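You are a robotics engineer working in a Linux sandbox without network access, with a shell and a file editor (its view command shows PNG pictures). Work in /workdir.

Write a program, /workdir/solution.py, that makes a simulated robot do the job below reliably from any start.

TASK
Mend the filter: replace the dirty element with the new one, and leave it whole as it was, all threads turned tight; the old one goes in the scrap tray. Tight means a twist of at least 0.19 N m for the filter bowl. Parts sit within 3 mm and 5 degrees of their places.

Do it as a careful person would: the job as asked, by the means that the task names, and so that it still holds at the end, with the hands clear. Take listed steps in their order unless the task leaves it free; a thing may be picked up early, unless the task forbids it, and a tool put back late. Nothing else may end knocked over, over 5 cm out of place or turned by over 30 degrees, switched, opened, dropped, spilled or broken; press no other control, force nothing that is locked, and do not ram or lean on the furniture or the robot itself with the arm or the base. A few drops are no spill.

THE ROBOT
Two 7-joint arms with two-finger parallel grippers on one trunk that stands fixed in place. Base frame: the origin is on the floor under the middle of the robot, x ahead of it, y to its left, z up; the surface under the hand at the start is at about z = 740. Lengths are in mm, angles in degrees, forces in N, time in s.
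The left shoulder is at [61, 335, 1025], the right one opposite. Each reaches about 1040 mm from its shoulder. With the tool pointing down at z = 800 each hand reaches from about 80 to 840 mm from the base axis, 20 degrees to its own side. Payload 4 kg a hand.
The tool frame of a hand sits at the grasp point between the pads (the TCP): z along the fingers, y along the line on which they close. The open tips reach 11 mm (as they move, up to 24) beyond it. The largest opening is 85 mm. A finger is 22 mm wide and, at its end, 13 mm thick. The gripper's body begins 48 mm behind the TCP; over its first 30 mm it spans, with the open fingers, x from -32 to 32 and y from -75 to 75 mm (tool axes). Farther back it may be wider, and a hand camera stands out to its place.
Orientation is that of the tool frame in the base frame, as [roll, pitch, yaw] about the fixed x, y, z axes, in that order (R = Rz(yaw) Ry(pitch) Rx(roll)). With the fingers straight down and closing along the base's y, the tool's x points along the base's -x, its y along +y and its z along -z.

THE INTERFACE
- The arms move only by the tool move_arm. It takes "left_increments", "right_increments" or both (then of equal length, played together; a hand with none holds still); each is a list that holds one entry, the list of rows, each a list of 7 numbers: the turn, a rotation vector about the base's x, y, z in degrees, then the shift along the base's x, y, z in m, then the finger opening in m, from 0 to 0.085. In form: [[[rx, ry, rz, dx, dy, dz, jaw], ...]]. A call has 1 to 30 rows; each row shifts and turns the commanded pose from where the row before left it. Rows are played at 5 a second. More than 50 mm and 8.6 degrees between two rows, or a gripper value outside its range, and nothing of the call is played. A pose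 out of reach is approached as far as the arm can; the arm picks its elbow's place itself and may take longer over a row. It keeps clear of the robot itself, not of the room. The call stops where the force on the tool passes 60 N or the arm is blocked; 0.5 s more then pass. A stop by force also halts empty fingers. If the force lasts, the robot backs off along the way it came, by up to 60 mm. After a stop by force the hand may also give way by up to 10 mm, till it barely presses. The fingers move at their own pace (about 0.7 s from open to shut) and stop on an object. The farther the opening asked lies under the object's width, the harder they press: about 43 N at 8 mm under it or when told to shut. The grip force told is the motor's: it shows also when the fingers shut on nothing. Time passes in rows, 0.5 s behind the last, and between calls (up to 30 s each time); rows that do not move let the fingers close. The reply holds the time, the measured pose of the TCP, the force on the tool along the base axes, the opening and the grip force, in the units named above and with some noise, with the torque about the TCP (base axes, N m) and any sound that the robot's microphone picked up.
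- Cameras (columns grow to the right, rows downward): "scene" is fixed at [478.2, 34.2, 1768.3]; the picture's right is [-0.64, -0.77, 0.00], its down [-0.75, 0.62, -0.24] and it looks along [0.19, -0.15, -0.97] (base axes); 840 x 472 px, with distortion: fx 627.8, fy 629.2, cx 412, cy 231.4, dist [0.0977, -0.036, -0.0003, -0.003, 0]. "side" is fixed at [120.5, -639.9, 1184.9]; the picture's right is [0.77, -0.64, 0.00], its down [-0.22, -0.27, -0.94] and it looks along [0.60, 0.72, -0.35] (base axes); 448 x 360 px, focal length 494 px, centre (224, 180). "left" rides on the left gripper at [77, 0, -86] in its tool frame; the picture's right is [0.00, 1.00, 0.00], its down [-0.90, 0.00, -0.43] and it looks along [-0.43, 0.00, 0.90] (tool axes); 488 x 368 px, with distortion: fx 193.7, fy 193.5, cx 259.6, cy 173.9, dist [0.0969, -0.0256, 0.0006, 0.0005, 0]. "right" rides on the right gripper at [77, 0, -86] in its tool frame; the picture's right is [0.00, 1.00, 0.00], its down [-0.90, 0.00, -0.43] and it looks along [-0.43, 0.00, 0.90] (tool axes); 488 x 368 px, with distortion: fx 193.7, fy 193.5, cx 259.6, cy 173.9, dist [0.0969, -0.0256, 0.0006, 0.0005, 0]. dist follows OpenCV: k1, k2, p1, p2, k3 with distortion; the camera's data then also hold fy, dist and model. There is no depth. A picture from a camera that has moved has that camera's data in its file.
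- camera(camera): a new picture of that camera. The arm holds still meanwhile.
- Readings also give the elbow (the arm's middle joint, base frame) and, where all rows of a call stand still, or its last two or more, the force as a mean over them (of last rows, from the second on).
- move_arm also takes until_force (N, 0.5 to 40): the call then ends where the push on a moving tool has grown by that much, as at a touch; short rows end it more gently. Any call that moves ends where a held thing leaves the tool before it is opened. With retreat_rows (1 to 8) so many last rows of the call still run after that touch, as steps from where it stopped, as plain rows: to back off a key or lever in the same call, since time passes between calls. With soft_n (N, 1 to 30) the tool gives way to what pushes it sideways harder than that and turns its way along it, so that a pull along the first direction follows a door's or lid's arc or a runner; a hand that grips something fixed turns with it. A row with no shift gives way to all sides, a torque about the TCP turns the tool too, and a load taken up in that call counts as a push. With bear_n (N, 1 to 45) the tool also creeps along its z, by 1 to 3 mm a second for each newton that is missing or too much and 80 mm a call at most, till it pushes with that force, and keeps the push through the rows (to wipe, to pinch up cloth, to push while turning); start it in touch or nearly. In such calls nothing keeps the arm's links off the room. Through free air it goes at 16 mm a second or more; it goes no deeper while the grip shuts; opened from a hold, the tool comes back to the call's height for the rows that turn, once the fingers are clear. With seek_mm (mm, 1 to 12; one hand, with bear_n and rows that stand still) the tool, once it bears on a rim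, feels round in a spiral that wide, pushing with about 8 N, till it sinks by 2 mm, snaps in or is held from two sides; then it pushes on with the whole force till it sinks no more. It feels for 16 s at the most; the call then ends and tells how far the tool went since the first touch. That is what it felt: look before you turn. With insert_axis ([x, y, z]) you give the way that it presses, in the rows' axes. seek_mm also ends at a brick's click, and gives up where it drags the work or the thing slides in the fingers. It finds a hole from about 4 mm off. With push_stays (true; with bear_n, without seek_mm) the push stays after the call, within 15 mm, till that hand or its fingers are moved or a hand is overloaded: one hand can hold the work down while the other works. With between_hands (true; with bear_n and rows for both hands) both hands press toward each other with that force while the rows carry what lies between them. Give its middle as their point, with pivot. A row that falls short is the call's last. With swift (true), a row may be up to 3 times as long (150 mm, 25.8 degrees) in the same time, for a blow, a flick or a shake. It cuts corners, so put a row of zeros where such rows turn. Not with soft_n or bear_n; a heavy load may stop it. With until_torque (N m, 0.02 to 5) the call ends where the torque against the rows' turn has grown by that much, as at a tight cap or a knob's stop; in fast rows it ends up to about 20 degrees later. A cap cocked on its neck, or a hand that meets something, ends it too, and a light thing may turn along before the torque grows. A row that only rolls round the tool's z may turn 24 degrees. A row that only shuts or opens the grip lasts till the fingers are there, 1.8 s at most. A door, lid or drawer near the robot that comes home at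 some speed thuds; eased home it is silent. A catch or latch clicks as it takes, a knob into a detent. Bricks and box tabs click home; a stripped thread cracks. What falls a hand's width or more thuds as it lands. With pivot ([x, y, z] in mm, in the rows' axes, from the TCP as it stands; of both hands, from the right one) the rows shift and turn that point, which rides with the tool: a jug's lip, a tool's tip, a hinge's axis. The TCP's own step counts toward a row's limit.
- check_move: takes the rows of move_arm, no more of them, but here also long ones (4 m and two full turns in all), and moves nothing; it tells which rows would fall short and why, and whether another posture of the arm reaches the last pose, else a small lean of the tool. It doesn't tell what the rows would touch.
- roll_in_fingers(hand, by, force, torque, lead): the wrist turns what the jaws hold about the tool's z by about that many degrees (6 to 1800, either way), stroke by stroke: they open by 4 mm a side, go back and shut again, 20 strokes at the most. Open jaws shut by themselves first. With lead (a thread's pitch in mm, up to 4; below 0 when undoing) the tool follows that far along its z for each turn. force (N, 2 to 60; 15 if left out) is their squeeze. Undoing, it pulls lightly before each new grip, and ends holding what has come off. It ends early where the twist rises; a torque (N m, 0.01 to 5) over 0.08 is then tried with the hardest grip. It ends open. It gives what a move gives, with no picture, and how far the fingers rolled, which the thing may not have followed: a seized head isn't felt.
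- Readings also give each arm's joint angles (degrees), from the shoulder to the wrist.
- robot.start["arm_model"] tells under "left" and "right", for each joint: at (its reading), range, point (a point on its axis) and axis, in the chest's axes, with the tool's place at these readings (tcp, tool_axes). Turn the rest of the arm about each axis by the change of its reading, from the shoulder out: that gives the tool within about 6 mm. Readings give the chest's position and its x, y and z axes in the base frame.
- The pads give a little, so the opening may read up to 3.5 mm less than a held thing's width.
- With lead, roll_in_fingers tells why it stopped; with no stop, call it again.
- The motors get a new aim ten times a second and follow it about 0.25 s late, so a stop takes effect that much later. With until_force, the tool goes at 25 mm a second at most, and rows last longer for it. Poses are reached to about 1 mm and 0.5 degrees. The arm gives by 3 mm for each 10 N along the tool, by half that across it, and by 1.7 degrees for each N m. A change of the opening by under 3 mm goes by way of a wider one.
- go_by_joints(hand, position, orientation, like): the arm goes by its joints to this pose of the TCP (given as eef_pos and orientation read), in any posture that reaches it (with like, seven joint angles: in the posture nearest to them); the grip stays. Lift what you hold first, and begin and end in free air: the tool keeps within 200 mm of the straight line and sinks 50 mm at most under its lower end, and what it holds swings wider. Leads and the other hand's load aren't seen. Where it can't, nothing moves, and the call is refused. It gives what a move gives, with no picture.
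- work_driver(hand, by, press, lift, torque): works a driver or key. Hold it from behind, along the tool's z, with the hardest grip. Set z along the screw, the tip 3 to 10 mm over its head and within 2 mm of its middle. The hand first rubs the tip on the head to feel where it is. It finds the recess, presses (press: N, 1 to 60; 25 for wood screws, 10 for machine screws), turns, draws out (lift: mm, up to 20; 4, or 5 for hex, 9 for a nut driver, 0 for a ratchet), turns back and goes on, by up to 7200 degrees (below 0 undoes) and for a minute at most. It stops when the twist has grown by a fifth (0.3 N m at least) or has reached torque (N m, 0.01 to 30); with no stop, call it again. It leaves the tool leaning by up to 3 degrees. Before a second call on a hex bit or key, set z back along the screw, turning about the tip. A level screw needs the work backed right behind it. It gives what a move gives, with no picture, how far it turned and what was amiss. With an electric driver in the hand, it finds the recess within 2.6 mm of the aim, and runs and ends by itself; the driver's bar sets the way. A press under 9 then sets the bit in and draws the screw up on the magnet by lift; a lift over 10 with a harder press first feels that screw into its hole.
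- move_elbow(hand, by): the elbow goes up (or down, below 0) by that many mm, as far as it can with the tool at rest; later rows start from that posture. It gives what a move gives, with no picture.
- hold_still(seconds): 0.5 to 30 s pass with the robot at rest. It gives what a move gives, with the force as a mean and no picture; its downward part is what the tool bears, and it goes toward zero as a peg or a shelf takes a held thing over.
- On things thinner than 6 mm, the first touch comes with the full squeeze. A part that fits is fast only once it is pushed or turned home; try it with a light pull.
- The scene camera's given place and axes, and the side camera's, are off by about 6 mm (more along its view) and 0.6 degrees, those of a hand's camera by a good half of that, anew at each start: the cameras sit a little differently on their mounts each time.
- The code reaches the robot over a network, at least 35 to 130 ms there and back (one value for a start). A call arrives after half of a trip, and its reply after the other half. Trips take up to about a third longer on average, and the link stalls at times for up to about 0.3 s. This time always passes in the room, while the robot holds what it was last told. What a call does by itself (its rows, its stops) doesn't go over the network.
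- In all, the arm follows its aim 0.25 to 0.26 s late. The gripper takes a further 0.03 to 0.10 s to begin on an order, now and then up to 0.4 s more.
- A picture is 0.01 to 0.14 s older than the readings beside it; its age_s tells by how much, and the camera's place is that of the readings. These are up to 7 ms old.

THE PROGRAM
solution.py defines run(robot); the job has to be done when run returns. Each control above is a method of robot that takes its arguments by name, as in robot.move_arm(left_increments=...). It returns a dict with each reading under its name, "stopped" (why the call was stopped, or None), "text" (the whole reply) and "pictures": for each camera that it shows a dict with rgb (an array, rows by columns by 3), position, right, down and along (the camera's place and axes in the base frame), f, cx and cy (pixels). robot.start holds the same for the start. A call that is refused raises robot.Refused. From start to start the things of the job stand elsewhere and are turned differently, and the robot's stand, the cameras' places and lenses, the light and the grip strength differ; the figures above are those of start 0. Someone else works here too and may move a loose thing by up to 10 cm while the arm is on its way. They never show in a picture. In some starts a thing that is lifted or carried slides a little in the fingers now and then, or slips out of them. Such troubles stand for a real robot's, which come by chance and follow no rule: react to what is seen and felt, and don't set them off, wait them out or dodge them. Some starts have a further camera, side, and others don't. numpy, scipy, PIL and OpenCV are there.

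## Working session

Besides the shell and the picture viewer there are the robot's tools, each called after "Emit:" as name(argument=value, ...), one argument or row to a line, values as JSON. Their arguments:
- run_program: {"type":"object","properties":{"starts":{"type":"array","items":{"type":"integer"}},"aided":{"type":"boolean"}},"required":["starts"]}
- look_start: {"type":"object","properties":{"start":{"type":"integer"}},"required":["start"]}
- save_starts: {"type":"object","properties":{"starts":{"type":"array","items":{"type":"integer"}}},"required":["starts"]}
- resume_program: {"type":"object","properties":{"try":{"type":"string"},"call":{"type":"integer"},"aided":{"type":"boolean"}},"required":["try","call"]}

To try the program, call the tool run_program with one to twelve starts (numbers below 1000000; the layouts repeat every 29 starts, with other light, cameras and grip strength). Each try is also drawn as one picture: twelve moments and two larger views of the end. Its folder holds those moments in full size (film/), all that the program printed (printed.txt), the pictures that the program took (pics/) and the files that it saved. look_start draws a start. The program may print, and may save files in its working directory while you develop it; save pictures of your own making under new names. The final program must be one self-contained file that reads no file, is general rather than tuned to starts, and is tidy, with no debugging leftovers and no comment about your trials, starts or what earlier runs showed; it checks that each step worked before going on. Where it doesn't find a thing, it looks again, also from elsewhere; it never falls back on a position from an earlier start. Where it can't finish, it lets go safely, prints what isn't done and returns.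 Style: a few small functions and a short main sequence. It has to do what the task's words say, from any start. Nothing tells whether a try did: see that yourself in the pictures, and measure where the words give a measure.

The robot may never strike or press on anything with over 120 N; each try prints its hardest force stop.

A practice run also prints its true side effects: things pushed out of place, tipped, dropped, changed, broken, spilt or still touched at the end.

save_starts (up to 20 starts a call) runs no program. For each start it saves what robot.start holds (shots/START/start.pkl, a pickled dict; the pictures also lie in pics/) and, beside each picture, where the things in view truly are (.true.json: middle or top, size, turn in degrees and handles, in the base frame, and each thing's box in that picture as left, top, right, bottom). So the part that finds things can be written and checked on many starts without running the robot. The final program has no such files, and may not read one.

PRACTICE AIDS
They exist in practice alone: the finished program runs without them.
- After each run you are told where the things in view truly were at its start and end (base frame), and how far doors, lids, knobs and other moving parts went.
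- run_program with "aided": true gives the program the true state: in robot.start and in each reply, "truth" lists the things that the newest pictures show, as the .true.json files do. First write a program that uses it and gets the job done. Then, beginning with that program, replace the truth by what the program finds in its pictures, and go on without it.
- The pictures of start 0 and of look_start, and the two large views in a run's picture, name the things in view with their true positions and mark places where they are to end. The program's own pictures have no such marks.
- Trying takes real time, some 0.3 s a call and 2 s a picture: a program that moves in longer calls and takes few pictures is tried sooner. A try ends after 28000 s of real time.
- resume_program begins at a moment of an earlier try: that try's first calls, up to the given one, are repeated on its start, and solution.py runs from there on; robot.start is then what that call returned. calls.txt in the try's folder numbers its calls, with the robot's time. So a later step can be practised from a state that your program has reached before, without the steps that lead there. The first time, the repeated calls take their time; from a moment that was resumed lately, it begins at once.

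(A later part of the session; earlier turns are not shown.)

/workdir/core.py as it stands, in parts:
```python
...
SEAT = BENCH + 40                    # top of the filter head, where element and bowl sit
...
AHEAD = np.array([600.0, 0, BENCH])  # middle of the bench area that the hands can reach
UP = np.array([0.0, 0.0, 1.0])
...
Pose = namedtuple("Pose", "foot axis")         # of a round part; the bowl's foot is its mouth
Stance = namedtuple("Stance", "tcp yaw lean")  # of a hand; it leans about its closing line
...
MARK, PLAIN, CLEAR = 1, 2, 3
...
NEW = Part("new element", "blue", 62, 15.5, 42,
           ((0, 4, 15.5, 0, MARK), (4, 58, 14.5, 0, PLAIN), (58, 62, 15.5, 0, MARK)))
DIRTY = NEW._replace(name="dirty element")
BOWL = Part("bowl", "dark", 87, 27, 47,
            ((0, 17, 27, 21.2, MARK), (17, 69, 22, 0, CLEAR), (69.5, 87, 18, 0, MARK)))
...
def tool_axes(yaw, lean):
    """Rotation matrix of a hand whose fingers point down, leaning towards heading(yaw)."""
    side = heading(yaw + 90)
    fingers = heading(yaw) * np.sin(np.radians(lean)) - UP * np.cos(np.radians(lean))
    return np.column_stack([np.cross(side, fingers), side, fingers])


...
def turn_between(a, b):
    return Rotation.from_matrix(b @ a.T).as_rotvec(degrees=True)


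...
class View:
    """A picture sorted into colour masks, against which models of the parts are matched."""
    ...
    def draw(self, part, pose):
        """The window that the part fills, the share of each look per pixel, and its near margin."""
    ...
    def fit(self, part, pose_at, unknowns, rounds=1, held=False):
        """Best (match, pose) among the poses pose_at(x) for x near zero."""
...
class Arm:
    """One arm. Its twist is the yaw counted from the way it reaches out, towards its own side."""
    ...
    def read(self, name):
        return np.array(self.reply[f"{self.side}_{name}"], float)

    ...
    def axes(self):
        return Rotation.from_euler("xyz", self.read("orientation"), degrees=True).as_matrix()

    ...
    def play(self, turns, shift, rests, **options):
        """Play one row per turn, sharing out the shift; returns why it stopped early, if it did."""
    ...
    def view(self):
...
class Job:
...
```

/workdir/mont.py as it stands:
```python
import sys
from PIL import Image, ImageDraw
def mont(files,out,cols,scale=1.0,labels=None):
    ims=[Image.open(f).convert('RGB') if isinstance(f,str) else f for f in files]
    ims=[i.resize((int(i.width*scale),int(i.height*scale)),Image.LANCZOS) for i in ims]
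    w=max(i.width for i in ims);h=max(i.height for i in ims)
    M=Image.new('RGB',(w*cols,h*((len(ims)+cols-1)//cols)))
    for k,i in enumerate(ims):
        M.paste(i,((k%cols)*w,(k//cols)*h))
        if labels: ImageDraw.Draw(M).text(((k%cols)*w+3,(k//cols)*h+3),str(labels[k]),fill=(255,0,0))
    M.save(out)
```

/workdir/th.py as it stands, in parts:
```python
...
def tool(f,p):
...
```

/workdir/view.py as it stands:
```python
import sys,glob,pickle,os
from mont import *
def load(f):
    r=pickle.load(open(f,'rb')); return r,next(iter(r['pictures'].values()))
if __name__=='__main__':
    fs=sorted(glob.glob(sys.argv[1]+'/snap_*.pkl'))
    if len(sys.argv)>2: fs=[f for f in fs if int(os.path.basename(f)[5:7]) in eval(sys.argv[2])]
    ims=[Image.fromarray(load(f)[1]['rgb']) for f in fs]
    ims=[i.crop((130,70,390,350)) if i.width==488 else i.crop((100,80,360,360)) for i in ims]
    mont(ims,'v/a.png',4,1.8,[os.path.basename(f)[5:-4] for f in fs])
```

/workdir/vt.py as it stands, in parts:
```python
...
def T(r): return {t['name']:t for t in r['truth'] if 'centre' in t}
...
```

```bash
cd /workdir && cat dbg.py && cat mk.sh && cat ov.py && cat vt.py && cat th.py
```

```text
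# ======== practice wrapper
import pickle, time, traceback, zlib
_LOG=open('log.txt','w',buffering=1)
def _log(*a): print(*a,file=_LOG)
def _f(x):
    if isinstance(x,Pose): return f"[{' '.join('%.1f'%v for v in x.foot)} t{tilt(x):.0f} h{bearing(x.axis):.0f}]"
    if isinstance(x,Stance): return f"<{' '.join('%.0f'%v for v in x.tcp)} y{x.yaw:.0f} l{x.lean:.0f}>"
    if isinstance(x,Part): return x.name
    if isinstance(x,Arm): return x.side
    if isinstance(x,tuple): return '('+' '.join(_f(v) for v in x)+')'
    if isinstance(x,(float,np.floating)): return '%.2f'%x
    if x is None or isinstance(x,(bool,np.bool_,int)): return str(x)
    return ''
_S=dict(n=0,pics=0,truth={},clock=0,job=None,drops=0,forced=0)
_NAMES={'bowl':'filter bowl'}
def _tr(part):
    t=_S['truth'].get(_NAMES.get(part.name,part.name)); return t and (np.array(t['centre']),t['tilt'])
class _Robot:
    def __init__(s,robot): s.r=robot; s.start=robot.start; s.Refused=robot.Refused
    def camera(s,camera):
        r=s.r.camera(camera=camera); _S['n']+=1; _S['pics']+=1
        if 'truth' in r: _S['truth']={t['name']:t for t in r['truth'] if 'centre' in t}
        j=_S['job']; arm=[a for a in j.arms if a.side==camera]
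        r2=dict(r); r2['state']=dict(seat=j.seat,shift=arm and arm[0].camera_shift,reply=arm and {k:v for k,v in arm[0].reply.items() if k!='pictures'})
        if SAVE: pickle.dump(r2,open(f"snap_{_S['pics']:02d}_{camera}_x.pkl",'wb'))
        _log(f"#{_S['n']} pic {_S['pics']} {camera}"); return r
    def move_arm(s,**k):
        h='left' if 'left_increments' in k else 'right'
        k=_sabotage(s,h,k)
        r=s.r.move_arm(**k); _S['n']+=1; _S['clock']=r['clock']
        _log(f"#{_S['n']} {h[0]} t={r['clock']} n={len(k[h+'_increments'][0])} p={r[h+'_eef_pos']} F={r[h+'_contact_force']} Mz={r[h+'_moment'][2]} w={r[h+'_grip_width']} j={[round(v) for v in r[h+'_joint angles'][3:]]} el={r[h+'_elbow'][1]:.0f} {(r['stopped'] or '')[:75]}".replace(', ',','))
        _S['el']=max(_S.get('el',0),r['left_elbow'][1])
        return r
def _sabotage(s,h,k): return k
SAVE=True
def _wrap(cls,name,show=False):
    f=getattr(cls,name)
    def g(self,*a,**k):
        t=time.process_time()
        try: r=f(self,*a,**k)
        except Trouble as e:
            if not hasattr(e,'seen'): e.seen=1; _log('!! TROUBLE',name,e); print(f"#{_S['n']} T:{str(e)[:60]}",end='; ')
            raise
        x=''
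        if name=='spot' and _tr(a[1]): c,tl=_tr(a[1]); x=f" TRUE {c} t{tl}"+(f" err {(middle(a[1],r)-c).round(1)}" if r else '')
        if name=='watch':
            x=_f(self.held)+f" depth {self.grip.foot@-self.grip.axis:.1f}"
            if _tr(a[0]): c,tl=_tr(a[0]); x+=f" TRUE t{tl} err {(middle(a[0],self.held)-c).round(1)}"
        _log('  >',name,*[_f(v) for v in a],'->',_f(r),x,'cpu %.1f'%(time.process_time()-t))
        return r
    setattr(cls,name,g)
for _n in 'spot plan pick put unscrew screw_down find_axis free_place survey find shift grasp_bowl'.split(): _wrap(Job,_n)
for _n in ['watch']: _wrap(Arm,_n)
_init=Job.__init__
def _i(self,robot): _init(self,robot); _S['job']=self
Job.__init__=_i
_run=run
def run(robot):
    try: _run(_Robot(robot))
    except Exception: print(traceback.format_exc()[-900:])
    print(f"calls {_S['n']} pics {_S['pics']} t {_S['clock']} el {_S['el']:.0f} cpu {time.process_time():.0f}")
#!/bin/bash
cat core.py "$@" > solution.py
import sys,glob,pickle,os
from mont import *
from view import load
fs=sorted(glob.glob(sys.argv[1]+'/snap_*.pkl'))
if len(sys.argv)>2: fs=[f for f in fs if int(os.path.basename(f)[5:7]) in eval(sys.argv[2])]
ims=[Image.fromarray(load(f)[1]['rgb']) for f in fs]
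mont(ims,'v/a.png',int(sys.argv[3]) if len(sys.argv)>3 else 3,float(sys.argv[4]) if len(sys.argv)>4 else 1.0,[os.path.basename(f)[5:-4] for f in fs])
import glob,pickle,os,json
import numpy as np, cv2
from mont import *
from view import load
def proj(p,X):
    X=np.asarray(X,float)-p['position']; A=np.array([p['right'],p['down'],p['along']])
    c=X@A.T; x,y=c[...,0]/c[...,2],c[...,1]/c[...,2]
    k1,k2,p1,p2,k3=p.get('dist',[0]*5); r2=x*x+y*y; g=1+r2*(k1+r2*(k2+r2*k3))
    return np.stack([p['f']*(x*g+2*p1*x*y+p2*(r2+2*x*x))+p['cx'],p.get('fy',p['f'])*(y*g+p1*(r2+2*y*y)+2*p2*x*y)+p['cy']],-1)
def T(r): return {t['name']:t for t in r['truth'] if 'centre' in t}
def crop(f,name,mm,out=380):
    r,p=load(f); t=T(r).get(name)
    if not t: return Image.new('RGB',(out,out))
    cx,cy=proj(p,t['centre']).round().astype(int); half=int(mm*p['f']/np.linalg.norm(np.array(t['centre'])-p['position']))
    return Image.fromarray(p['rgb']).crop((cx-half,cy-half,cx+half,cy+half)).resize((out,out),Image.BICUBIC)
from vt import *
import vis
from vis import *
def tool(f,p):
    C=np.array([[0,1,0],[-.9024,0,-.431],[-.431,0,.9024]])
    R=Rotation.from_matrix(np.array([p['right'],p['down'],p['along']]).T@C)
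    tag=os.path.basename(f)[:-4].split('_',3)[3]
    w=85
    if tag in('bowl_up','bowl_carried','bowl_down','bowl_up2','bowl_carried2','bowl_on','bowl_grip'): w=51
    if tag in('dirty_up','dirty_carried','new_grip','new_up','new_carried','new_in'): w=30.5
    if tag in('seated','in_tray'): w=55
    return np.array(p['position'])-R.apply([76.9,0,-86.6]),R,w
def boxes(w):
    out=[box((-20,20),(-45,45),(-75,-54))]
    for s in (1,-1):
        out+=[box((-12,12),(s*(w/2-1),s*(w/2+17)),(-20,26-w*w/600)),box((-19,19),(s*(w/2+4),s*80),(-60,-12))]
    return out
def hview(f,shift=np.zeros(3),around=None):
    r,p=load(f); side=next(iter(r['pictures'])); pos,R,w=tool(f,p)
    return r,View(p,pos if around is None else around,R.apply(shift),[pos+R.apply(b) for b in boxes(w)]),pos,R
def overlay(v,part,pose,K=3,out=330,mask=False):
    win,mark,*_=v.draw(part,pose)
    m=np.zeros(v.open.shape,np.float32); m[win]=mark
    im=v.picture['rgb'].copy() if not mask else np.dstack([np.uint8(v.masks[part.colour]*160)]*3)
    im[v.open==0,1]//=3; im[v.open==0,0]=np.maximum(im[v.open==0,0],70)
    cy,cx=(win[0].start+win[0].stop)//2,(win[1].start+win[1].stop)//2; h=max(win[0].stop-win[0].start,win[1].stop-win[1].start)//2+12
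    g=lambda a:np.array(Image.fromarray(a).crop((cx-h,cy-h,cx+h,cy+h)).resize((out,out),Image.BICUBIC))
    im=g(im); e=cv2.morphologyEx(np.uint8(g(m)>.5),cv2.MORPH_GRADIENT,np.ones((2,2),np.uint8))>0
    im[e]=(255,200,0); return Image.fromarray(im)
if __name__=='__main__':
  import sys
  ims=[];lab=[]
  for run in sorted(glob.glob('runs/01[12]*')):
    out=run[5:]
    for tag,part,key in (('knob',BOWL,'filter bowl'),('dirty',DIRTY,'dirty element'),('new',NEW,'new element'),('seated',NEW,'new element'),('bowl_table',BOWL,'filter bowl')):
        fs=sorted(glob.glob(f'{run}/snap_*t_{tag}.pkl'))
        if not fs: continue
        r,v,pos,R=hview(fs[-1]); t=T(r).get(key)
        if not t or t['tilt']>5: continue
        foot=np.array([*t['centre'][:2],t['foot_top_z'][0]])
        s,q=v.fit(part,lambda x:Pose(foot+x,UP),3,3,2)
        out+=f" |{os.path.basename(fs[-1])[8]} {s:.2f} {R.inv().apply(q.foot-foot).round(1)}".replace('  ',' ')
        if run[5:] in('012_start1','011_start14','012_start17'): ims.append(overlay(v,part,q)); lab.append(tag)
    print(out)
  mont(ims,'v/a.png',5,1,lab)
```

```bash
cd /workdir && sed -n 316,480p core.py
```

```text
            shift = stance.tcp - self.aim
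            count = int(max(1, np.ceil(np.linalg.norm(shift) / step), np.ceil(np.linalg.norm(end - start) / 7.5)))
            way = [self.aim_axes] + [tool_axes(*angles) for angles in np.linspace(start, end, count + 1)[1:]]
            if turn_between(way[0], way[1]) @ turn_between(way[0], way[1]) > 8.5 ** 2:
                way[1:1] = [turned(turn_between(*way[:2]) * k / 6) @ way[0] for k in range(1, 6)]
            stopped = self.play([turn_between(a, b) for a, b in zip(way, way[1:])], shift, 2)
            if stopped and "left the tool" not in stopped:
                raise Trouble(stopped)
            miss = self.tcp - stance.tcp
            askew = np.linalg.norm(turn_between(self.axes, way[-1])) > 1.2
            if np.linalg.norm(miss[:2]) < within and abs(miss[2]) < 2.5 and not askew:
                return
            if not stopped:
                self.aim = self.aim + miss * (1 if np.linalg.norm(miss) > 2.5 else 0.5)
                self.aim_axes = self.axes if askew else self.aim_axes
        if np.linalg.norm(miss) > 4:
            raise Trouble("the hand cannot get there")

    def travel(self, stance):
        """Bring the empty hand to the stance, above all the parts."""
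        if apart(self.tcp, stance.tcp) > 15 or abs(self.yaw - stance.yaw) > 15:
            if self.tcp[2] < TRAVEL - 10:
                self.move(TRAVEL - self.tcp[2])
            if stance.tcp[2] < TRAVEL - 10:
                self.go(stance._replace(tcp=at_height(stance.tcp, TRAVEL)), within=6)
        self.go(stance, step=40 if stance.tcp[2] > TRAVEL - 10 else 20)

    def park(self):
        if not self.parked:
            place = np.array([270.0, 300.0 * self.sign, 1080.0])
            self.travel(Stance(place, self.yaw_for(place, 80), 0))
            self.parked = True

    def let_go(self):
        """Set down whatever is held, open the fingers and back off upwards."""
        if self.grip is not None:
            self.grip = None
            self.feel(BENCH + 20 - self.tcp[2])
        self.release()

    def release(self):
        self.grip = None
        self.set_jaw(min(85, max(55, self.read("grip_width") + 24)))
        if self.tcp[2] < TRAVEL:
            self.move(min(90, TRAVEL - self.tcp[2]))
        self.set_jaw(85)

    def view(self):
        half = self.read("grip_width") / 2
        gripper = [box((-20, 20), (-45, 45), (-75, -54))]
        for side in (1, -1):
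            gripper += [box((-12, 12), side * np.array([half - 1, half + 17]), (-20, 26 - half ** 2 / 150)),
                        box((-19, 19), side * np.array([half + 4, 80]), (-60, -12))]
        picture = self.robot.camera(camera=self.side)["pictures"][self.side]
        return View(picture, self.tcp, self.axes @ self.camera_shift,
                    [self.tcp + corners @ self.axes.T for corners in gripper])

    def watch(self, part):
        """Look how the held part sits in the fingers now; returns the view."""
        view, before, axes = self.view(), self.held, self.axes
        pinch = before.foot + part.grip_height * before.axis

        def slid(x, drop, swing):
            axis = turned(axes[:, 1] * (swing + 1.5 * x[3])) @ before.axis
            return Pose(pinch + axes @ (x[:3] * [1, 0.3, 1]) - drop * UP - part.grip_height * axis, axis)
        guess = max(itertools.product(range(0, 48, 4), (0, -15, 15, -30, 30)),
                    key=lambda g: view.match(part, slid(np.zeros(4), *g), True) - 0.003 * abs(g[1]))
        score, pose = view.fit(part, lambda x: slid(x, *guess), 4, rounds=2, held=True)
        if score < 0.5:
            raise Trouble(f"the {part.name} is not seen in the fingers")
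        self.grip = Pose(axes.T @ (pose.foot - self.tcp), axes.T @ pose.axis)
        return view

    def stances(self, grip, pose):
        """The stances in which a part held in this grip has this pose."""
        lean = np.degrees(np.arctan2(-grip.axis[0], -grip.axis[2]))
        if tilt(pose) < 12:
            options = [(self.yaw_for(pose.foot, twist), lean) for twist in range(35, 300, 15)]
        else:
            options = [(nearest_turn(bearing(way * pose.axis), self.yaw_for(pose.foot, 180)), lean - way * tilt(pose))
                       for way in (1, -1)]
        return [Stance(pose.foot - tool_axes(yaw, lean) @ grip.foot, yaw, lean) for yaw, lean in options]

    def strain(self, stance):
        """How far the stance, at travel height and at its own, lies outside the arm's easy range."""
        axes, worst = tool_axes(stance.yaw, stance.lean), 0
        for tcp in (stance.tcp, at_height(stance.tcp, TRAVEL + 3)):
            wrist = tcp - 310 * axes[:, 2] - self.shoulder
            reach, out = np.linalg.norm(wrist), heading(bearing(wrist))
            elbow = np.arccos(np.clip((314 ** 2 + reach ** 2 - 421 ** 2) / (628 * reach), -1, 1))
            pitch = np.arcsin(wrist[2] / reach) - elbow
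            forearm, under = np.cos(pitch) * out + np.sin(pitch) * UP, np.sin(pitch) * out - np.cos(pitch) * UP
            hinge = np.cross(forearm, axes[:, 2])
            twist = self.sign * np.degrees(np.arctan2(-hinge @ axes[:, 0], hinge @ axes[:, 1]))
            twist = nearest_turn(twist, self.sign * (stance.yaw - self.yaw_for(tcp, 0)))
            worst = max(worst, reach - 724, 380 - reach, abs(twist - 180) - 152, self.sign * wrist[1] - 20,
                        100 * (0.15 - under @ axes[:, 2]), 100 * (-0.35 - forearm @ axes[:, 2]))
        return worst


# ---------------------------------------------------------------- the job

class Job:
    def __init__(self, robot):
        self.robot = robot
        self.arms = [Arm(robot, "left"), Arm(robot, "right")]
        self.arm = self.arms[0]  # the arm at work
        self.turner = None       # the arm that turns the bowl
        self.seat = self.tray = self.bench = None
        self.poses = {}          # where each part was last seen

    def use(self, arm):
        for other in self.arms:
            if other is not arm:
                other.park()
        self.arm = arm
        return arm

    def overviews(self):
        """Views of the bench: from the scene camera, then from each hand, then from the scene again."""
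        for arm, y in ((None, 0), (self.arms[1], -100), (self.arms[0], 150), (self.arms[1], -320), (None, 0)):
            if arm:
                place = np.array([450.0, y, 1020.0])
                self.use(arm).travel(Stance(place, arm.yaw_for(place, 45), 15))
                yield arm.view()
            else:
                for parked in self.arms:
                    parked.park()
                yield View(self.robot.camera(camera="scene")["pictures"]["scene"], AHEAD)

    # ------------------------------------------------------------ finding

    def survey(self):
        """Find the filter, the tray, the new element and the bare bench."""
        for view in self.overviews():
            if self.seat is None:
                self.seat = view.filter_seat()
            if self.seat is not None:
                self.bench = self.bench or view.bare_bench(self.seat)
                self.tray_floor(view)
                self.poses[NEW] = self.poses.get(NEW) or self.spot(view, NEW, self.seat, 420)
                if self.tray is not None and self.poses[NEW]:
                    self.poses[BOWL] = self.poses[DIRTY] = Pose(self.seat, UP)
                    return
        raise Trouble("the filter, the tray and the new element are not all in sight")

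    def spot(self, view, part, around, span):
        """The part's pose in this view, on the filter or near the given point, or None."""
        found = [f for f in view.search(part, around, span, BENCH)
                 if apart(middle(part, f[1]), self.seat) > 55 and -230 < f[1].foot[0] - self.seat[0] < 190]
        found += [view.fit(part, lambda x: Pose(self.seat + rise * UP + x, UP), 3, rounds=2) for rise in (0, 25)]
        found = [(score * ramp(view.kinship(part, pose), 0.1, 0.55), pose) for score, pose in found]
        score, pose = max(found, key=lambda f: f[0])

        def propped(x):
            axis = turned(2 * x[3] * across + 2 * x[4] * np.cross(pose.axis, across)) @ pose.axis
            return Pose(middle(part, pose) + x[:3] - axis * part.length / 2, axis)
        if 0.3 < score < 0.75 and view.unhidden.min() == 0:
            across = unit(np.cross(pose.axis, [0.31, 0.57, 0.07]))
            free_score, free_pose = view.fit(part, propped, 5, rounds=4)
            if free_score > score + 0.1 and view.kinship(part, free_pose) > 0.5:
                score, pose = free_score, free_pose
        return pose if score > 0.55 else None

    def find(self, part):
```

```bash
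cd /workdir && grep -E "^  >|!!| pic " runs/014_start4/log.txt | cut -c1-190 | head -70
```

```text
#4 pic 1 scene
  > spot  new element  420 -> [635.6 -136.0 740.0 t0 h0]  TRUE [ 637. -134.  771.] t0 err [-1.4 -2.   0. ] cpu 1.2
  > survey -> None  cpu 3.8
  > plan bowl [582.8 -41.8 780.0 t0 h0]   -> (left [0.0 0.0 47.0 t180 h0] <583 -42 827 y74 l-0> [582.8 -41.8 780.0 t0 h0])  cpu 0.3
#6 pic 2 left
  > plan bowl [585.7 -39.5 780.0 t0 h0]   -> (right [0.0 0.0 47.0 t180 h0] <586 -40 827 y-66 l-0> [585.7 -39.5 780.0 t0 h0])  cpu 0.2
#9 pic 3 right
  > grasp_bowl -155.79 -> right  cpu 0.0
  > grasp_bowl -245.58 -> right  cpu 0.0
  > grasp_bowl -155.62 -> right  cpu 0.0
  > grasp_bowl -245.61 -> right  cpu 0.0
  > find_axis -> None  cpu 1.3
  > find bowl -> [585.0 -39.9 780.0 t0 h0]  cpu 0.0
  > grasp_bowl -245.61 -> right  cpu 0.0
  > grasp_bowl -245.61 -> right  cpu 0.0
  > grasp_bowl -245.61 -> right  cpu 0.0
  > grasp_bowl -245.61 -> right  cpu 0.0
  > grasp_bowl -245.61 -> right  cpu 0.0
  > unscrew -> None  cpu 0.1
#61 pic 4 right
  > watch bowl ->  [585.1 -39.1 856.5 t1 h-168] depth 46.3 TRUE t0 err [-0.4  0.8  1. ] cpu 0.8
  > spot  new element  130 -> [629.3 -71.6 755.5 t90 h-64]  TRUE [ 637. -134.  771.] t0 err [  5.7  34.4 -15.5] cpu 1.6
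  > free_place bowl  -> [502.8 -211.8 740.0 t0 h0]  cpu 1.6
#63 pic 5 right
  > watch bowl ->  [501.6 -212.0 857.0 t0 h31] depth 46.1 TRUE t1 err [-1.3  1.1  1.5] cpu 0.7
  > spot  new element  130 -> [697.3 89.9 755.5 t90 h-120]  TRUE [ 637. -134.  771.] t0 err [ 44.7 197.1 -15.5] cpu 0.9
  > free_place bowl  -> [502.8 -211.8 740.0 t0 h0]  cpu 0.9
  > put right bowl  -> None  cpu 4.1
#68 pic 6 right
  > spot  bowl  170 -> [663.5 44.1 767.0 t90 h-133]  TRUE [ 503. -212.  783.] t0 err [131.1 224.1 -16. ] cpu 2.2
  > find bowl -> [663.5 44.1 767.0 t90 h-133]  cpu 0.0
  > find bowl -> [663.5 44.1 767.0 t90 h-133]  cpu 0.0
  > free_place bowl -> [502.8 -211.8 740.0 t0 h0]  cpu 0.0
  > plan bowl [663.5 44.1 767.0 t90 h-133]   -> (left [-45.4 0.0 13.2 t105 h0] <632 9 768 y47 l15> [502.8 -211.8 740.0 t0 h0])  cpu 0.3
#74 pic 7 left
  > spot  bowl  170 -> [571.4 -176.7 767.0 t90 h39]  TRUE [ 503. -212.  783.] t0 err [102.2  62.7 -16. ] cpu 3.0
  > find bowl -> [571.4 -176.7 767.0 t90 h39]  cpu 0.0
  > free_place bowl -> [502.8 -211.8 740.0 t0 h0]  cpu 0.0
  > plan bowl [571.4 -176.7 767.0 t90 h39]   -> (right [-45.4 0.0 13.2 t105 h0] <608 -147 768 y-141 l15> [502.8 -211.8 740.0 t0 h0])  cpu 0.3
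#79 pic 8 right
  > spot  bowl  170 -> [495.5 7.3 767.0 t90 h-29]  TRUE [ 503. -212.  783.] t0 err [ 30.7 198.5 -16. ] cpu 4.9
  > find bowl -> [495.5 7.3 767.0 t90 h-29]  cpu 0.0
  > free_place bowl -> [502.8 -211.8 740.0 t0 h0]  cpu 0.0
  > plan bowl [495.5 7.3 767.0 t90 h-29]   -> (left [-45.4 0.0 13.2 t105 h0] <537 -15 768 y151 l15> [502.8 -211.8 740.0 t0 h0])  cpu 0.3
#84 pic 9 left
  > spot  bowl  170 -> [594.1 -194.3 767.0 t90 h178]  TRUE [ 503. -212.  783.] t0 err [ 47.6  19.3 -16. ] cpu 5.9
  > find bowl -> [594.1 -194.3 767.0 t90 h178]  cpu 0.0
  > free_place bowl -> [502.8 -211.8 740.0 t0 h0]  cpu 0.0
  > plan bowl [594.1 -194.3 767.0 t90 h178]   -> (left [-45.4 0.0 13.2 t105 h0] <547 -193 768 y-2 l15> [502.8 -211.8 740.0 t0 h0])  cpu 0.3
#89 pic 10 left
  > spot  bowl  170 -> [501.7 -211.8 740.0 t0 h0]  TRUE [ 503. -212.  783.] t0 err [-1.3  0.2  0.5] cpu 2.8
  > find bowl -> [501.7 -211.8 740.0 t0 h0]  cpu 0.0
  > free_place bowl None -> [502.8 -211.8 740.0 t0 h0]  cpu 0.0
  > plan bowl [501.7 -211.8 740.0 t0 h0]   -> (right [0.0 0.0 47.0 t180 h0] <502 -212 787 y-64 l-0> [502.8 -211.8 740.0 t0 h0])  cpu 0.4
#95 pic 11 right
  > spot  bowl  170 -> [651.4 37.5 767.0 t90 h-128]  TRUE [ 503. -212.  783.] t0 err [121.4 215.4 -16. ] cpu 2.2
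!! TROUBLE shift the bowl is not found at rest
#99 pic 12 right
  > spot  bowl  170 -> [586.7 -23.9 780.8 t0 h0]  TRUE [ 503. -212.  783.] t0 err [ 83.7 188.1  41.3] cpu 2.0
  > find bowl -> [586.7 -23.9 780.8 t0 h0]  cpu 0.0
  > find bowl -> [586.7 -23.9 780.8 t0 h0]  cpu 0.0
  > free_place bowl None -> [502.8 -211.8 740.0 t0 h0]  cpu 0.0
  > plan bowl [586.7 -23.9 780.8 t0 h0]   -> (right [0.0 0.0 47.0 t180 h0] <587 -24 828 y-64 l-0> [502.8 -211.8 740.0 t0 h0])  cpu 0.5
#102 pic 13 right
  > spot  bowl  170 -> [604.5 -10.9 565.2 t26 h8]  TRUE [ 503. -212.  783.] t0 err [ 120.4  203.6 -178.7] cpu 2.5
  > find bowl -> [604.5 -10.9 565.2 t26 h8]  cpu 0.0
  > free_place bowl None -> [502.8 -211.8 740.0 t0 h0]  cpu 0.0
  > plan bowl [604.5 -10.9 565.2 t26 h8]   -> (left [27.0 0.0 38.5 t145 h180] <625 -8 607 y8 l9> [502.8 -211.8 740.0 t0 h0])  cpu 0.3
#107 pic 14 left
  > spot  bowl  170 -> [623.6 -62.8 681.4 t30 h128]  TRUE [ 503. -212.  783.] t0 err [107.3 166.3 -63.8] cpu 4.0
```

```bash
cd /workdir && python3 ov.py runs/014_start4 "[5,6,7,8,11,12]" 3 1.0
```

```text
(no output)
```

View /workdir/v/a.png

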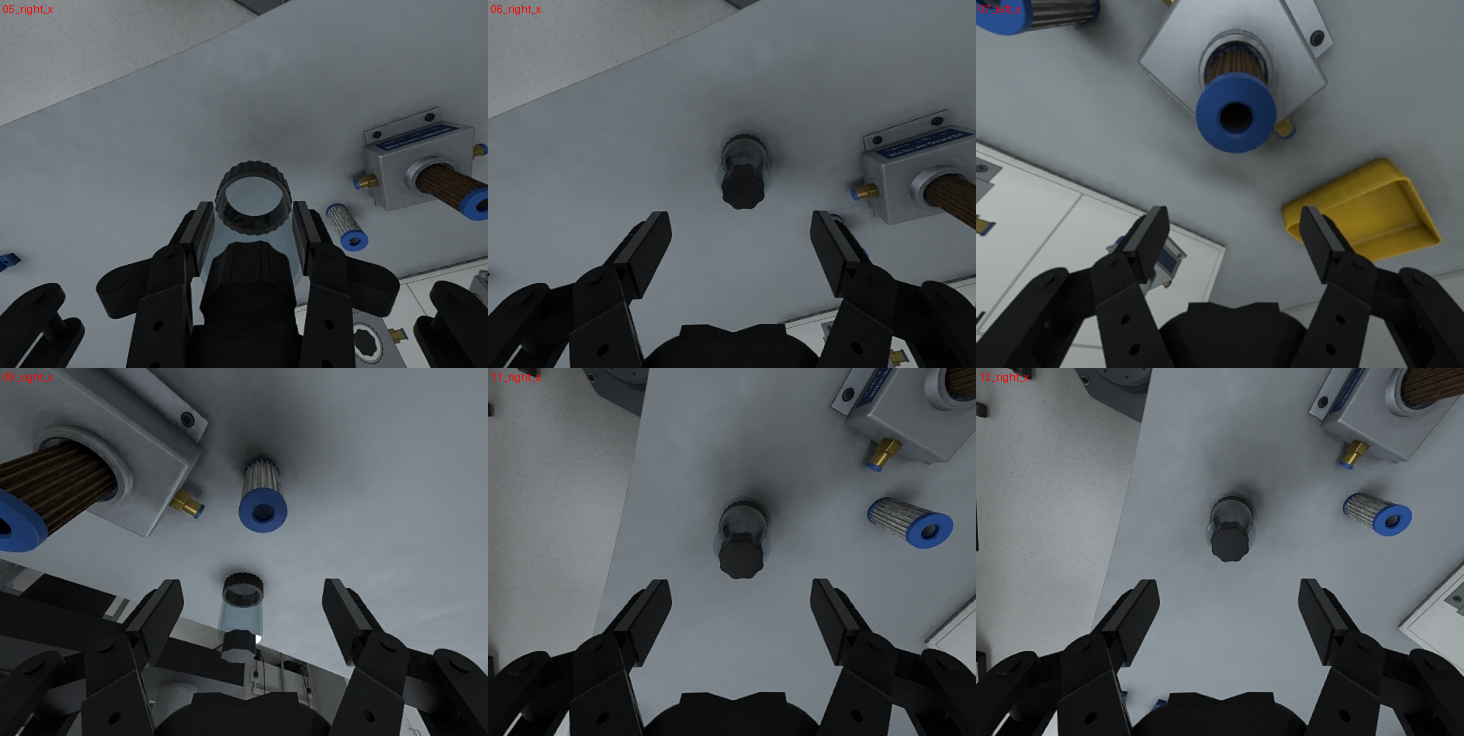

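```bash
cd /workdir && head -24 runs/014_start14/log.txt | cut -c1-170; python3 - <<'E'
from vt import *
import collections
c=collections.Counter()
for f in glob.glob('runs/01[1-4]*/snap_*.pkl'):
    c[(f[5:8],'_'.join(os.path.basename(f)[:-4].split('_')[3:]), 'scene' in f)]+=1
print(sorted(c.items()))
E
```

```text
#1 l t=3.0 n=12 p=[269.1,298.7,1077.4] F=[-1.0,0.7,-0.1] Mz=-0.01 w=84.9 j=[112,-4,82,108] el=313 
#2 l t=4.2 n=3 p=[270.3,301.1,1080.9] F=[0.9,-0.3,0.4] Mz=0.0 w=84.9 j=[111,-4,82,109] el=313 
#3 r t=7.2 n=12 p=[269.6,-299.1,1080.8] F=[-0.2,-0.5,-0.4] Mz=-0.03 w=85.1 j=[111,-2,82,105] el=-328 
#4 pic 1 scene
  > spot  new element  420 -> [652.1 86.1 740.0 t0 h0]  TRUE [654.  87. 771.] t0 err [-1.9 -0.9  0. ] cpu 1.3
  > survey -> None  cpu 4.5
  > plan bowl [682.9 9.7 780.0 t0 h0]   -> (right [-12.2 0.0 45.4 t165 h0] <683 10 827 y-81 l-15> [682.9 9.7 780.0 t0 h0])  cpu 0.2
#5 r t=15.8 n=16 p=[683.4,10.1,913.4] F=[0.1,-0.2,0.7] Mz=-0.01 w=85.1 j=[28,-2,85,74] el=-213 
#6 pic 2 right
  > plan bowl [687.5 13.4 780.0 t0 h0]   -> (left [-12.2 0.0 45.4 t165 h0] <688 13 827 y68 l-15> [687.5 13.4 780.0 t0 h0])  cpu 0.3
#7 r t=20.4 n=16 p=[270.6,-299.7,1081.6] F=[0.5,-0.5,-0.8] Mz=0.0 w=85.1 j=[111,-2,82,106] el=-323 
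#8 l t=24.4 n=16 p=[686.6,14.7,915.5] F=[0.0,-0.1,-0.5] Mz=0.01 w=84.9 j=[18,5,94,87] el=220 
#9 l t=25.6 n=3 p=[687.2,13.4,911.2] F=[0.0,0.3,0.0] Mz=0.0 w=84.9 j=[18,5,94,87] el=219 
#10 pic 3 left
#11 l t=28.4 n=9 p=[686.0,6.6,898.8] F=[0.4,0.3,-0.3] Mz=0.01 w=75.2 j=[17,8,95,39] el=163 
#12 l t=32.4 n=17 p=[685.6,6.8,829.9] F=[-0.4,0.2,-0.7] Mz=-0.01 w=75.2 j=[28,8,83,38] el=166 
#13 l t=33.6 n=3 p=[685.5,6.5,829.2] F=[-0.1,-0.1,-0.1] Mz=0.0 w=75.2 j=[29,8,83,38] el=166 
#14 l t=35.0 n=2 p=[686.3,6.8,829.5] F=[-1.4,0.5,-0.1] Mz=0.02 w=52.0 j=[28,8,83,38] el=167 
  > grasp_bowl 112.22 -> left  cpu 0.0
#15 l t=36.1 n=2 p=[686.2,6.6,828.8] F=[-0.9,0.7,-0.1] Mz=-0.01 w=68.4 j=[28,8,83,38] el=166 
#16 l t=38.2 n=4 p=[685.5,6.2,829.3] F=[-0.8,-0.1,-1.3] Mz=0.01 w=68.4 j=[27,33,86,122] el=192 
#17 l t=39.4 n=3 p=[687.6,6.1,829.2] F=[-0.4,-0.3,1.0] Mz=0.04 w=68.4 j=[26,33,86,122] el=192 
#18 l t=40.6 n=3 p=[687.7,7.1,830.4] F=[0.7,-0.4,-0.4] Mz=-0.02 w=68.4 j=[26,33,86,122] el=192 
#19 l t=41.8 n=3 p=[686.8,7.5,830.5] F=[-0.3,1.0,0.3] Mz=0.0 w=68.4 j=[27,33,86,122] el=193 
[(('011', 'before_new', True), 5), (('011', 'bowl_carried', False), 5), (('011', 'bowl_carried2', False), 5), (('011', 'bowl_down', False), 5), (('011', 'bowl_on', False), 5), (('011', 'bowl_table', False), 5), (('011', 'bowl_up', False), 5), (('011', 'bowl_up2', False), 5), (('011', 'dirty', False), 5), (('011', 'dirty_carried', False), 5), (('011', 'dirty_up', False), 5), (('011', 'end', True), 5), (('011', 'high', False), 6), (('011', 'in_tray', False), 5), (('011', 'knob', False), 6), (('011', 'lost', False), 3), (('011', 'lost', True), 2), (('011', 'new', False), 5), (('011', 'new_carried', False), 5), (('011', 'new_grip', False), 5), (('011', 'new_in', False), 5), (('011', 'new_up', False), 5), (('011',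 'parked', True), 6), (('011', 'seated', False), 5), (('011', 'tray', True), 5), (('012', 'before_new', True), 12), (('012', 'bowl_carried', False), 12), (('012', 'bowl_carried2', False), 12), (('012', 'bowl_down', False), 12), (('012', 'bowl_on', False), 12), (('012', 'bowl_table', False), 17), (('012', 'bowl_up', False), 12), (('012', 'bowl_up2', False), 12), (('012', 'dirty', False), 12), (('012', 'dirty_carried', False), 12), (('012', 'dirty_up', False), 12), (('012', 'end', True), 11), (('012', 'high', False), 12), (('012', 'in_tray', False), 12), (('012', 'knob', False), 12), (('012', 'lost', False), 3), (('012', 'lost', True), 2), (('012', 'new', False), 12), (('012', 'new_carried', False), 12), (('012', 'new_grip', False), 12), (('012', 'new_in', False), 12), (('012', 'new_up', False), 12), (('012', 'parked', True), 12), (('012', 'seated', False), 12), (('012', 'tray', True), 12), (('013', 'lying', False), 4), (('013', 'lying', True), 4), (('014', 'x', False), 86), (('014', 'x', True), 5)]
```

```bash
cd /workdir && grep -n -B9 -A3 "cannot get" runs/014_start14/log.txt | cut -c1-150 | head -48; grep -E "^  >|!!" runs/014_start14/log.txt | cut -c1-130 | sed -n 8,30p
```

```text
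273-  > put left bowl  -> None  cpu 1.4
274-  > shift bowl   -> None  cpu 18.8
275-#166 pic 33 left
276-  > spot  bowl  170 -> [685.8 12.4 787.3 t0 h0]  TRUE [685.  10. 830.] t0 err [0.8 2.4 0.8] cpu 2.6
277-#167 l t=344.8 n=15 p=[683.8,8.9,898.8] F=[0.2,-0.5,0.2] Mz=0.02 w=75.3 j=[3,-95,107,-78] el=173 
278-#168 l t=345.9 n=13 p=[682.4,9.6,898.4] F=[1.0,-0.8,0.4] Mz=-0.03 w=75.3 j=[2,-95,108,-76] el=175 
279-#169 l t=346.9 n=12 p=[680.8,10.4,897.6] F=[0.6,0.2,0.3] Mz=0.01 w=75.3 j=[2,-94,108,-72] el=171 
280-#170 l t=348.0 n=12 p=[679.2,11.4,897.4] F=[0.5,0.5,0.2] Mz=-0.03 w=75.3 j=[2,-94,108,-69] el=173 
281-#171 l t=349.0 n=11 p=[677.3,11.5,897.4] F=[-0.4,-0.8,-0.1] Mz=0.01 w=75.3 j=[1,-94,108,-66] el=167 
282:!! TROUBLE grasp_bowl the hand cannot get there
283-#172 l t=350.2 n=2 p=[677.3,11.6,897.5] F=[0.3,0.0,-0.4] Mz=-0.01 w=85.2 j=[1,-94,108,-66] el=167 
284-#173 l t=351.2 n=2 p=[677.3,11.9,899.7] F=[-0.9,-1.1,1.1] Mz=0.02 w=85.2 j=[1,-94,109,-66] el=172 
285-#174 l t=352.2 n=2 p=[677.3,11.9,899.7] F=[0.5,0.9,-0.3] Mz=0.02 w=85.2 j=[1,-94,109,-66] el=172 
  > grasp_bowl 22.46 -> left  cpu 0.0
  > find_axis -> None  cpu 1.3
  > find bowl -> [684.7 9.8 780.0 t0 h0]  cpu 0.0
  > grasp_bowl 22.47 -> left  cpu 0.0
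  > grasp_bowl 22.47 -> left  cpu 0.0
  > grasp_bowl 22.47 -> left  cpu 0.0
  > grasp_bowl 22.47 -> left  cpu 0.0
  > grasp_bowl 22.47 -> left  cpu 0.0
  > unscrew -> None  cpu 0.1
  > watch bowl ->  [685.4 10.1 857.8 t0 h158] depth 45.6 TRUE t0 err [0.2 1.1 2.3] cpu 0.9
  > spot  new element  130 -> [654.6 89.1 740.0 t0 h0]  TRUE [654.  87. 771.] t0 err [0.6 2.1 0. ] cpu 0.6
  > free_place bowl  -> [582.9 -110.3 740.0 t0 h0]  cpu 0.6
  > watch bowl ->  [582.5 -110.4 856.1 t0 h-66] depth 45.2 TRUE t0 err [-0.4  0.5  2.6] cpu 0.7
  > spot  new element  130 -> None  TRUE [654.  87. 771.] t0 cpu 0.2
  > free_place bowl  -> [582.9 -110.3 740.0 t0 h0]  cpu 0.2
  > put left bowl  -> None  cpu 2.4
  > spot  bowl  170 -> [567.2 -148.1 767.0 t90 h68]  TRUE [ 582. -112.  783.] t0 err [  1.5   4.2 -16. ] cpu 3.1
  > find bowl -> [567.2 -148.1 767.0 t90 h68]  cpu 0.0
  > find bowl -> [567.2 -148.1 767.0 t90 h68]  cpu 0.0
  > free_place bowl -> [582.9 -110.3 740.0 t0 h0]  cpu 0.0
  > plan bowl [567.2 -148.1 767.0 t90 h68]   -> (left [-45.4 0.0 13.2 t105 h0] <585 -104 768 y248 l15> [582.9 -110.3 740.0 t0 h0])
  > spot  bowl  170 -> [581.9 -111.6 740.0 t0 h0]  TRUE [ 582. -112.  783.] t0 err [-0.1  0.4  0.5] cpu 3.4
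  > find bowl -> [581.9 -111.6 740.0 t0 h0]  cpu 0.0
```

```bash
cd /workdir && sed -n 250,277p runs/014_start14/log.txt | cut -c1-165
```

```text
  > find bowl -> [582.2 -111.7 740.0 t0 h0]  cpu 0.0
  > plan bowl [582.2 -111.7 740.0 t0 h0]   -> (left [12.2 0.0 45.4 t165 h180] <582 -112 787 y249 l15> [684.7 9.8 780.0 t0 h0])  cpu 0.6
#150 l t=312.3 n=4 p=[582.6,-109.6,872.2] F=[0.9,0.1,-0.5] Mz=-0.04 w=85.2 j=[48,-94,103,-78] el=0 
#151 pic 30 left
  > spot  bowl  170 -> [582.6 -110.6 740.0 t0 h0]  TRUE [ 582. -112.  783.] t0 err [0.6 1.4 0.5] cpu 2.6
  > plan bowl [582.6 -110.6 740.0 t0 h0]   -> (left [12.2 0.0 45.4 t165 h180] <583 -111 787 y249 l15> [684.7 9.8 780.0 t0 h0])  cpu 0.2
#152 l t=316.4 n=3 p=[582.6,-108.5,872.3] F=[0.4,0.2,-0.7] Mz=-0.01 w=72.5 j=[48,-93,103,-78] el=0 
#153 l t=317.6 n=3 p=[583.4,-109.7,872.1] F=[-0.3,-0.7,-0.9] Mz=0.02 w=72.5 j=[48,-94,103,-78] el=2 
#154 l t=322.7 n=22 p=[582.7,-110.0,787.4] F=[0.2,0.4,0.5] Mz=0.01 w=72.5 j=[53,-95,96,-74] el=-13 
#155 l t=324.1 n=2 p=[582.8,-110.0,787.6] F=[0.6,-0.5,-0.2] Mz=0.01 w=51.6 j=[53,-95,96,-74] el=-13 
#156 l t=325.1 n=2 p=[582.9,-108.7,795.5] F=[-0.2,-0.1,-1.0] Mz=0.04 w=51.6 j=[53,-96,98,-74] el=-13 
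  > pick left bowl [12.2 0.0 45.4 t165 h180] <583 -111 787 y249 l15> -> None  cpu 0.0
#157 l t=327.7 n=10 p=[583.7,-108.7,904.8] F=[0.2,0.4,-0.4] Mz=0.02 w=51.6 j=[45,-93,105,-81] el=9 
#158 pic 31 left
  > watch bowl ->  [583.1 -108.5 860.2 t0 h-73] depth 44.6 TRUE t0 err [0.2 2.4 2.7] cpu 0.8
#159 l t=330.7 n=8 p=[684.8,12.8,902.1] F=[0.3,0.4,-0.9] Mz=0.01 w=51.6 j=[24,-95,107,-78] el=123 
#160 l t=331.9 n=3 p=[685.4,9.4,901.8] F=[-0.3,-0.7,-0.9] Mz=-0.01 w=51.6 j=[23,-95,106,-79] el=130 
#161 pic 32 left
  > watch bowl ->  [684.3 9.5 857.1 t0 h-112] depth 44.7 TRUE t0 err [0.2 2.4 2.6] cpu 0.6
#162 l t=336.8 n=22 p=[685.7,7.7,838.4] F=[0.7,0.2,-0.3] Mz=0.0 w=51.6 j=[31,-95,102,-74] el=100 stopped in row 18 (left hand): the force on the tool changed by as m
#163 l t=338.1 n=2 p=[685.8,7.7,838.4] F=[0.0,-0.3,-0.2] Mz=0.02 w=75.8 j=[31,-95,102,-74] el=100 
#164 l t=339.5 n=4 p=[685.8,8.7,899.3] F=[0.7,-0.2,-0.1] Mz=0.01 w=75.8 j=[23,-93,106,-79] el=126 
#165 l t=340.7 n=2 p=[685.8,8.7,899.3] F=[0.0,-0.8,0.5] Mz=-0.03 w=85.3 j=[23,-93,106,-79] el=126 
  > put left bowl  -> None  cpu 1.4
  > shift bowl   -> None  cpu 18.8
#166 pic 33 left
  > spot  bowl  170 -> [685.8 12.4 787.3 t0 h0]  TRUE [685.  10. 830.] t0 err [0.8 2.4 0.8] cpu 2.6
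#167 l t=344.8 n=15 p=[683.8,8.9,898.8] F=[0.2,-0.5,0.2] Mz=0.02 w=75.3 j=[3,-95,107,-78] el=173 
```

```bash
cd /workdir && grep -E "^ *(16[6-9]|170)\b" runs/014_start14/calls.txt | cut -c1-400; ls runs/014_start14 | head -20; sed -n 1,5p runs/014_start14/calls.txt | cut -c1-200
```

```text
166 340.8 s camera
167 344.8 s move_arm
168 345.9 s move_arm
169 346.9 s move_arm
170 348.0 s move_arm
calls.txt
film
film.png
log.txt
pics
printed.txt
snap_01_scene_x.pkl
snap_02_right_x.pkl
snap_03_left_x.pkl
snap_04_left_x.pkl
snap_05_left_x.pkl
snap_06_left_x.pkl
snap_07_left_x.pkl
snap_08_left_x.pkl
snap_09_left_x.pkl
snap_10_left_x.pkl
snap_11_left_x.pkl
snap_12_left_x.pkl
snap_13_left_x.pkl
snap_14_left_x.pkl
1 3.0 s move_arm
2 4.2 s move_arm
3 7.2 s move_arm
4 7.3 s camera
5 15.8 s move_arm
```

```bash
cd /workdir && cat > p1.py <<'E'

def run(robot):
    arm=Arm(robot,'left'); arm.jaw=75
    print(arm.tcp,arm.yaw,arm.lean,arm.read('joint angles'))
    st=Stance(np.array([684.7,9.8,900]),157.5,0)
    start, end = np.array([arm.yaw, arm.lean]), np.array([st.yaw, st.lean])
    way = [arm.aim_axes] + [tool_axes(*a) for a in np.linspace(start, end, 14)[1:]]
    arm.play([turn_between(a, b) for a, b in zip(way, way[1:])], st.tcp-arm.aim, 2)
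    print(arm.reply['stopped'],'|',arm.reply['text'][:900])
    print({k:v for k,v in arm.reply.items() if not k.startswith(('left','right','pict','text','truth'))})
    r=robot.go_by_joints(hand='left',position=[500,200,1000],orientation=[180,0,-180+30],like=[7.5,17.9,-28.5,75,8.4,89.2,100])
    print(r['text'][:600])
E
./mk.sh p1.py
```

```text
(no output)
```

Emit:
resume_program(
  try="014_start14",
  call=165,
)

```text
start 14: the program ran to its end; ended at 347 s after 2 calls; force stops 0; side effects: none; picture: runs/015_start14/film.png
truly, at the start (base frame, mm): new element middle [654.0, 87.0, 771.0], turned -14.0 degrees; filter bowl middle [685.0, 10.0, 824.0], turned -90.0 degrees; dirty element middle [685.0, 10.0, 811.0], turned -90.0 degrees; scrap tray top [695.0, 250.0, 744.0], turned -90.0 degrees; scrap tray middle [695.0, 250.0, 757.0], turned -90.0 degrees
truly, at the end (base frame, mm): new element middle [685.0, 10.0, 811.0], turned -52.0 degrees; filter bowl middle [685.0, 10.0, 830.0], turned -15.0 degrees; dirty element middle [688.0, 248.0, 775.0], turned -86.0 degrees; scrap tray top [695.0, 250.0, 744.0], turned -90.0 degrees; scrap tray middle [695.0, 250.0, 757.0], turned -90.0 degrees
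[685.3   8.6 897.7] 247.34789890101987 15.10016963036097 [ 31.4  73.4  80.8  23.1 -90.1 105.2 -79. ]
None | clock: 336.7
left_eef_pos: [684.4, 8.4, 897.7]
left_orientation: [179.6, 12.5, 53.5]
left_contact_force: [-0.3, 0.2, 0.1]
left_moment: [0.01, 0.0, 0.0]
left_grip_width: 75.3
left_grasp_force: 0.0
left_joint angles: [23.7, 75.1, 79.3, 2.5, -91.4, 107.0, -78.2]
left_elbow: [439.3, 174.3, 1126.9]
left hand out of reach, approached as far as the arm can: row 3 (row 3: joint 4 at its end (1 is at the shoulder); short by 2.0 mm and 7.0 degrees)
right_eef_pos: [270.8, -299.4, 1082.2]
right_orientation: [179.9, 0.0, 109.6]
right_contact_force: [-0.2, -0.3, 0.2]
right_moment: [-0.01, -0.03, -0.01]
right_grip_width: 85.1
right_grasp_force: 0.1
right_joint angles: [-6.2, -13.6, -10.2, 111.0, -2.4, 82.4, 106.2]
right_elbow: [-38.8, -325.3, 1434.4]
left joints allow a turn about the tool's z of: [250.0, -100.0]
chest position: [-0.0, -0.0, 1024.8]
chest axes: [[1.0, 0.0, 0.0], [0.0, 1.0, 0.0], [0.0, 
{'stopped': None, 'clock': 336.7, 'chest position': [-0.0, -0.0, 1024.8], 'chest axes': [[1.0, 0.0, 0.0], [0.0, 1.0, 0.0], [0.0, 0.0, 1.0]]}
clock: 347.1
left_eef_pos: [500.2, 200.0, 1000.3]
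left_orientation: [-179.9, 0.1, -150.0]
left_contact_force: [0.0, 0.3, 0.2]
left_moment: [0.03, -0.02, -0.03]
left_grip_width: 75.3
left_grasp_force: 0.1
left_joint angles: [-11.8, 29.1, -44.5, 85.5, 20.9, 73.8, 115.1]
left_elbow: [253.4, 378.7, 1394.0]
right_eef_pos: [270.8, -299.4, 1082.2]
right_orientation: [-180.0, 0.0, 109.5]
right_contact_force: [0.5, 0.1, 0.6]
right_moment: [0.0, 0.0, 0.0]
right_grip_width: 85.1
right_grasp_force: 0.1
right_joint angles: [-6.2, -13.6, -10.1, 111.0, -2.4, 82.4, 106.2]
right_elbow: [-42.1, -325.1, 1434.1]
```

```bash
cd /workdir && cat > hs.py <<'E'
"""offline harness: Views from snaps"""
from vt import *
import core
from core import *
from th import tool
KEY={BOWL:'filter bowl',NEW:'new element',DIRTY:'dirty element'}
class FakeRobot:
    def __init__(s,r,start): s.r=r; s.start=start
    def camera(s,camera): return s.r
def seat_of(run):
    for f in sorted(glob.glob(run+'/snap_*.pkl')):
        r,p=load(f)
        if 'truth' not in r: continue
        t=T(r)
        if 'filter bowl' in t: return np.array([*t['filter bowl']['centre'][:2],SEAT])
_seat={};_shift={}
def mkview(f,shift=True):
    r,p=load(f); run=os.path.dirname(f); side=next(iter(r['pictures']))
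    if run not in _seat: _seat[run]=seat_of(run)
    if side=='scene': return r,View(p,AHEAD),None,_seat[run]
    if 'state' in r: rep=r['state']['reply']; sh=r['state']['shift']
    else:
        pos,R,w=tool(f,p); rep={side+'_eef_pos':pos,side+'_orientation':R.as_euler('xyz',degrees=True),side+'_grip_width':w}
        sh=np.zeros(3)
        if shift:
            if (run,side) not in _shift:
                _shift[run,side]=sh
                ks=glob.glob(f'{run}/snap_*_{side}_knob.pkl')
                if ks:
                    _,v,a,seat=mkview(ks[0],False); s,q=v.fit(BOWL,lambda x:Pose(seat+x,UP),3,rounds=3)
                    _shift[run,side]=a.axes.T@(seat-q.foot)
            sh=_shift[run,side]
    arm=Arm(FakeRobot(r,rep),side); arm.camera_shift=sh
    return r,arm.view(),arm,_seat[run]
def job_for(seat):
    j=Job.__new__(Job); j.seat=seat; j.poses={}; j.tray=None; return j
def over(v,part,pose,out=300,im=None):
    pad=getattr(core,'BORDER',0)
    win,sh,_=v.draw(part,pose); m=np.zeros(v.light.shape,np.float32); m[win]=sh[MARK]
    if pad: m=m[pad:-pad,pad:-pad]
    im=v.picture['rgb'].copy() if im is None else im
    e=cv2.morphologyEx(np.uint8(m>.5),cv2.MORPH_GRADIENT,np.ones((2,2),np.uint8))>0
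    im[e]=(255,200,0); return im
E
cat > t1.py <<'E'
from hs import *
rows={'bowl':[], 'pleat':[]}
for f in sorted(glob.glob('runs/01[12]*/snap_*t_*.pkl')):
    tag='_'.join(os.path.basename(f)[:-4].split('_')[3:])
    if tag not in('knob','bowl_table','dirty','bowl_up'): continue
    r,v,arm,seat=mkview(f); t=T(r)
    part,look,k=(DIRTY,PLAIN,'pleat') if tag=='dirty' else (BOWL,MARK,'bowl')
    q=t.get(KEY[part])
    if not q or q['tilt']>5: continue
    pose=Pose(np.array([*q['centre'][:2],q['foot_top_z'][0]]),UP)
    win,sh,_=v.draw(part,pose); m=cv2.erode(np.uint8(sh[look]>.9),np.ones((3,3)))*(v.unhidden[win]>0)>0
    if m.sum()<30: continue
    rows[k].append((v.masks['brown'][win][m].mean(),v.masks['dark'][win][m].mean(),np.median(v.light[win][m]),v.masks['blue'][win][m].mean()))
for k,a in rows.items(): print(k,len(a),'brown dark light blue\n',np.percentile(a,[0,10,50,90,100],axis=0).round(2).T)
E
python3 t1.py
```

```text
bowl 55 brown dark light blue
 [[0.   0.   0.   0.02 0.08]
 [0.85 0.9  0.95 0.97 0.98]
 [0.14 0.16 0.2  0.28 0.34]
 [0.   0.   0.   0.01 0.06]]
pleat 17 brown dark light blue
 [[0.97 0.97 0.98 1.   1.  ]
 [0.99 1.   1.   1.   1.  ]
 [0.21 0.22 0.26 0.27 0.29]
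 [0.   0.   0.   0.   0.  ]]
```

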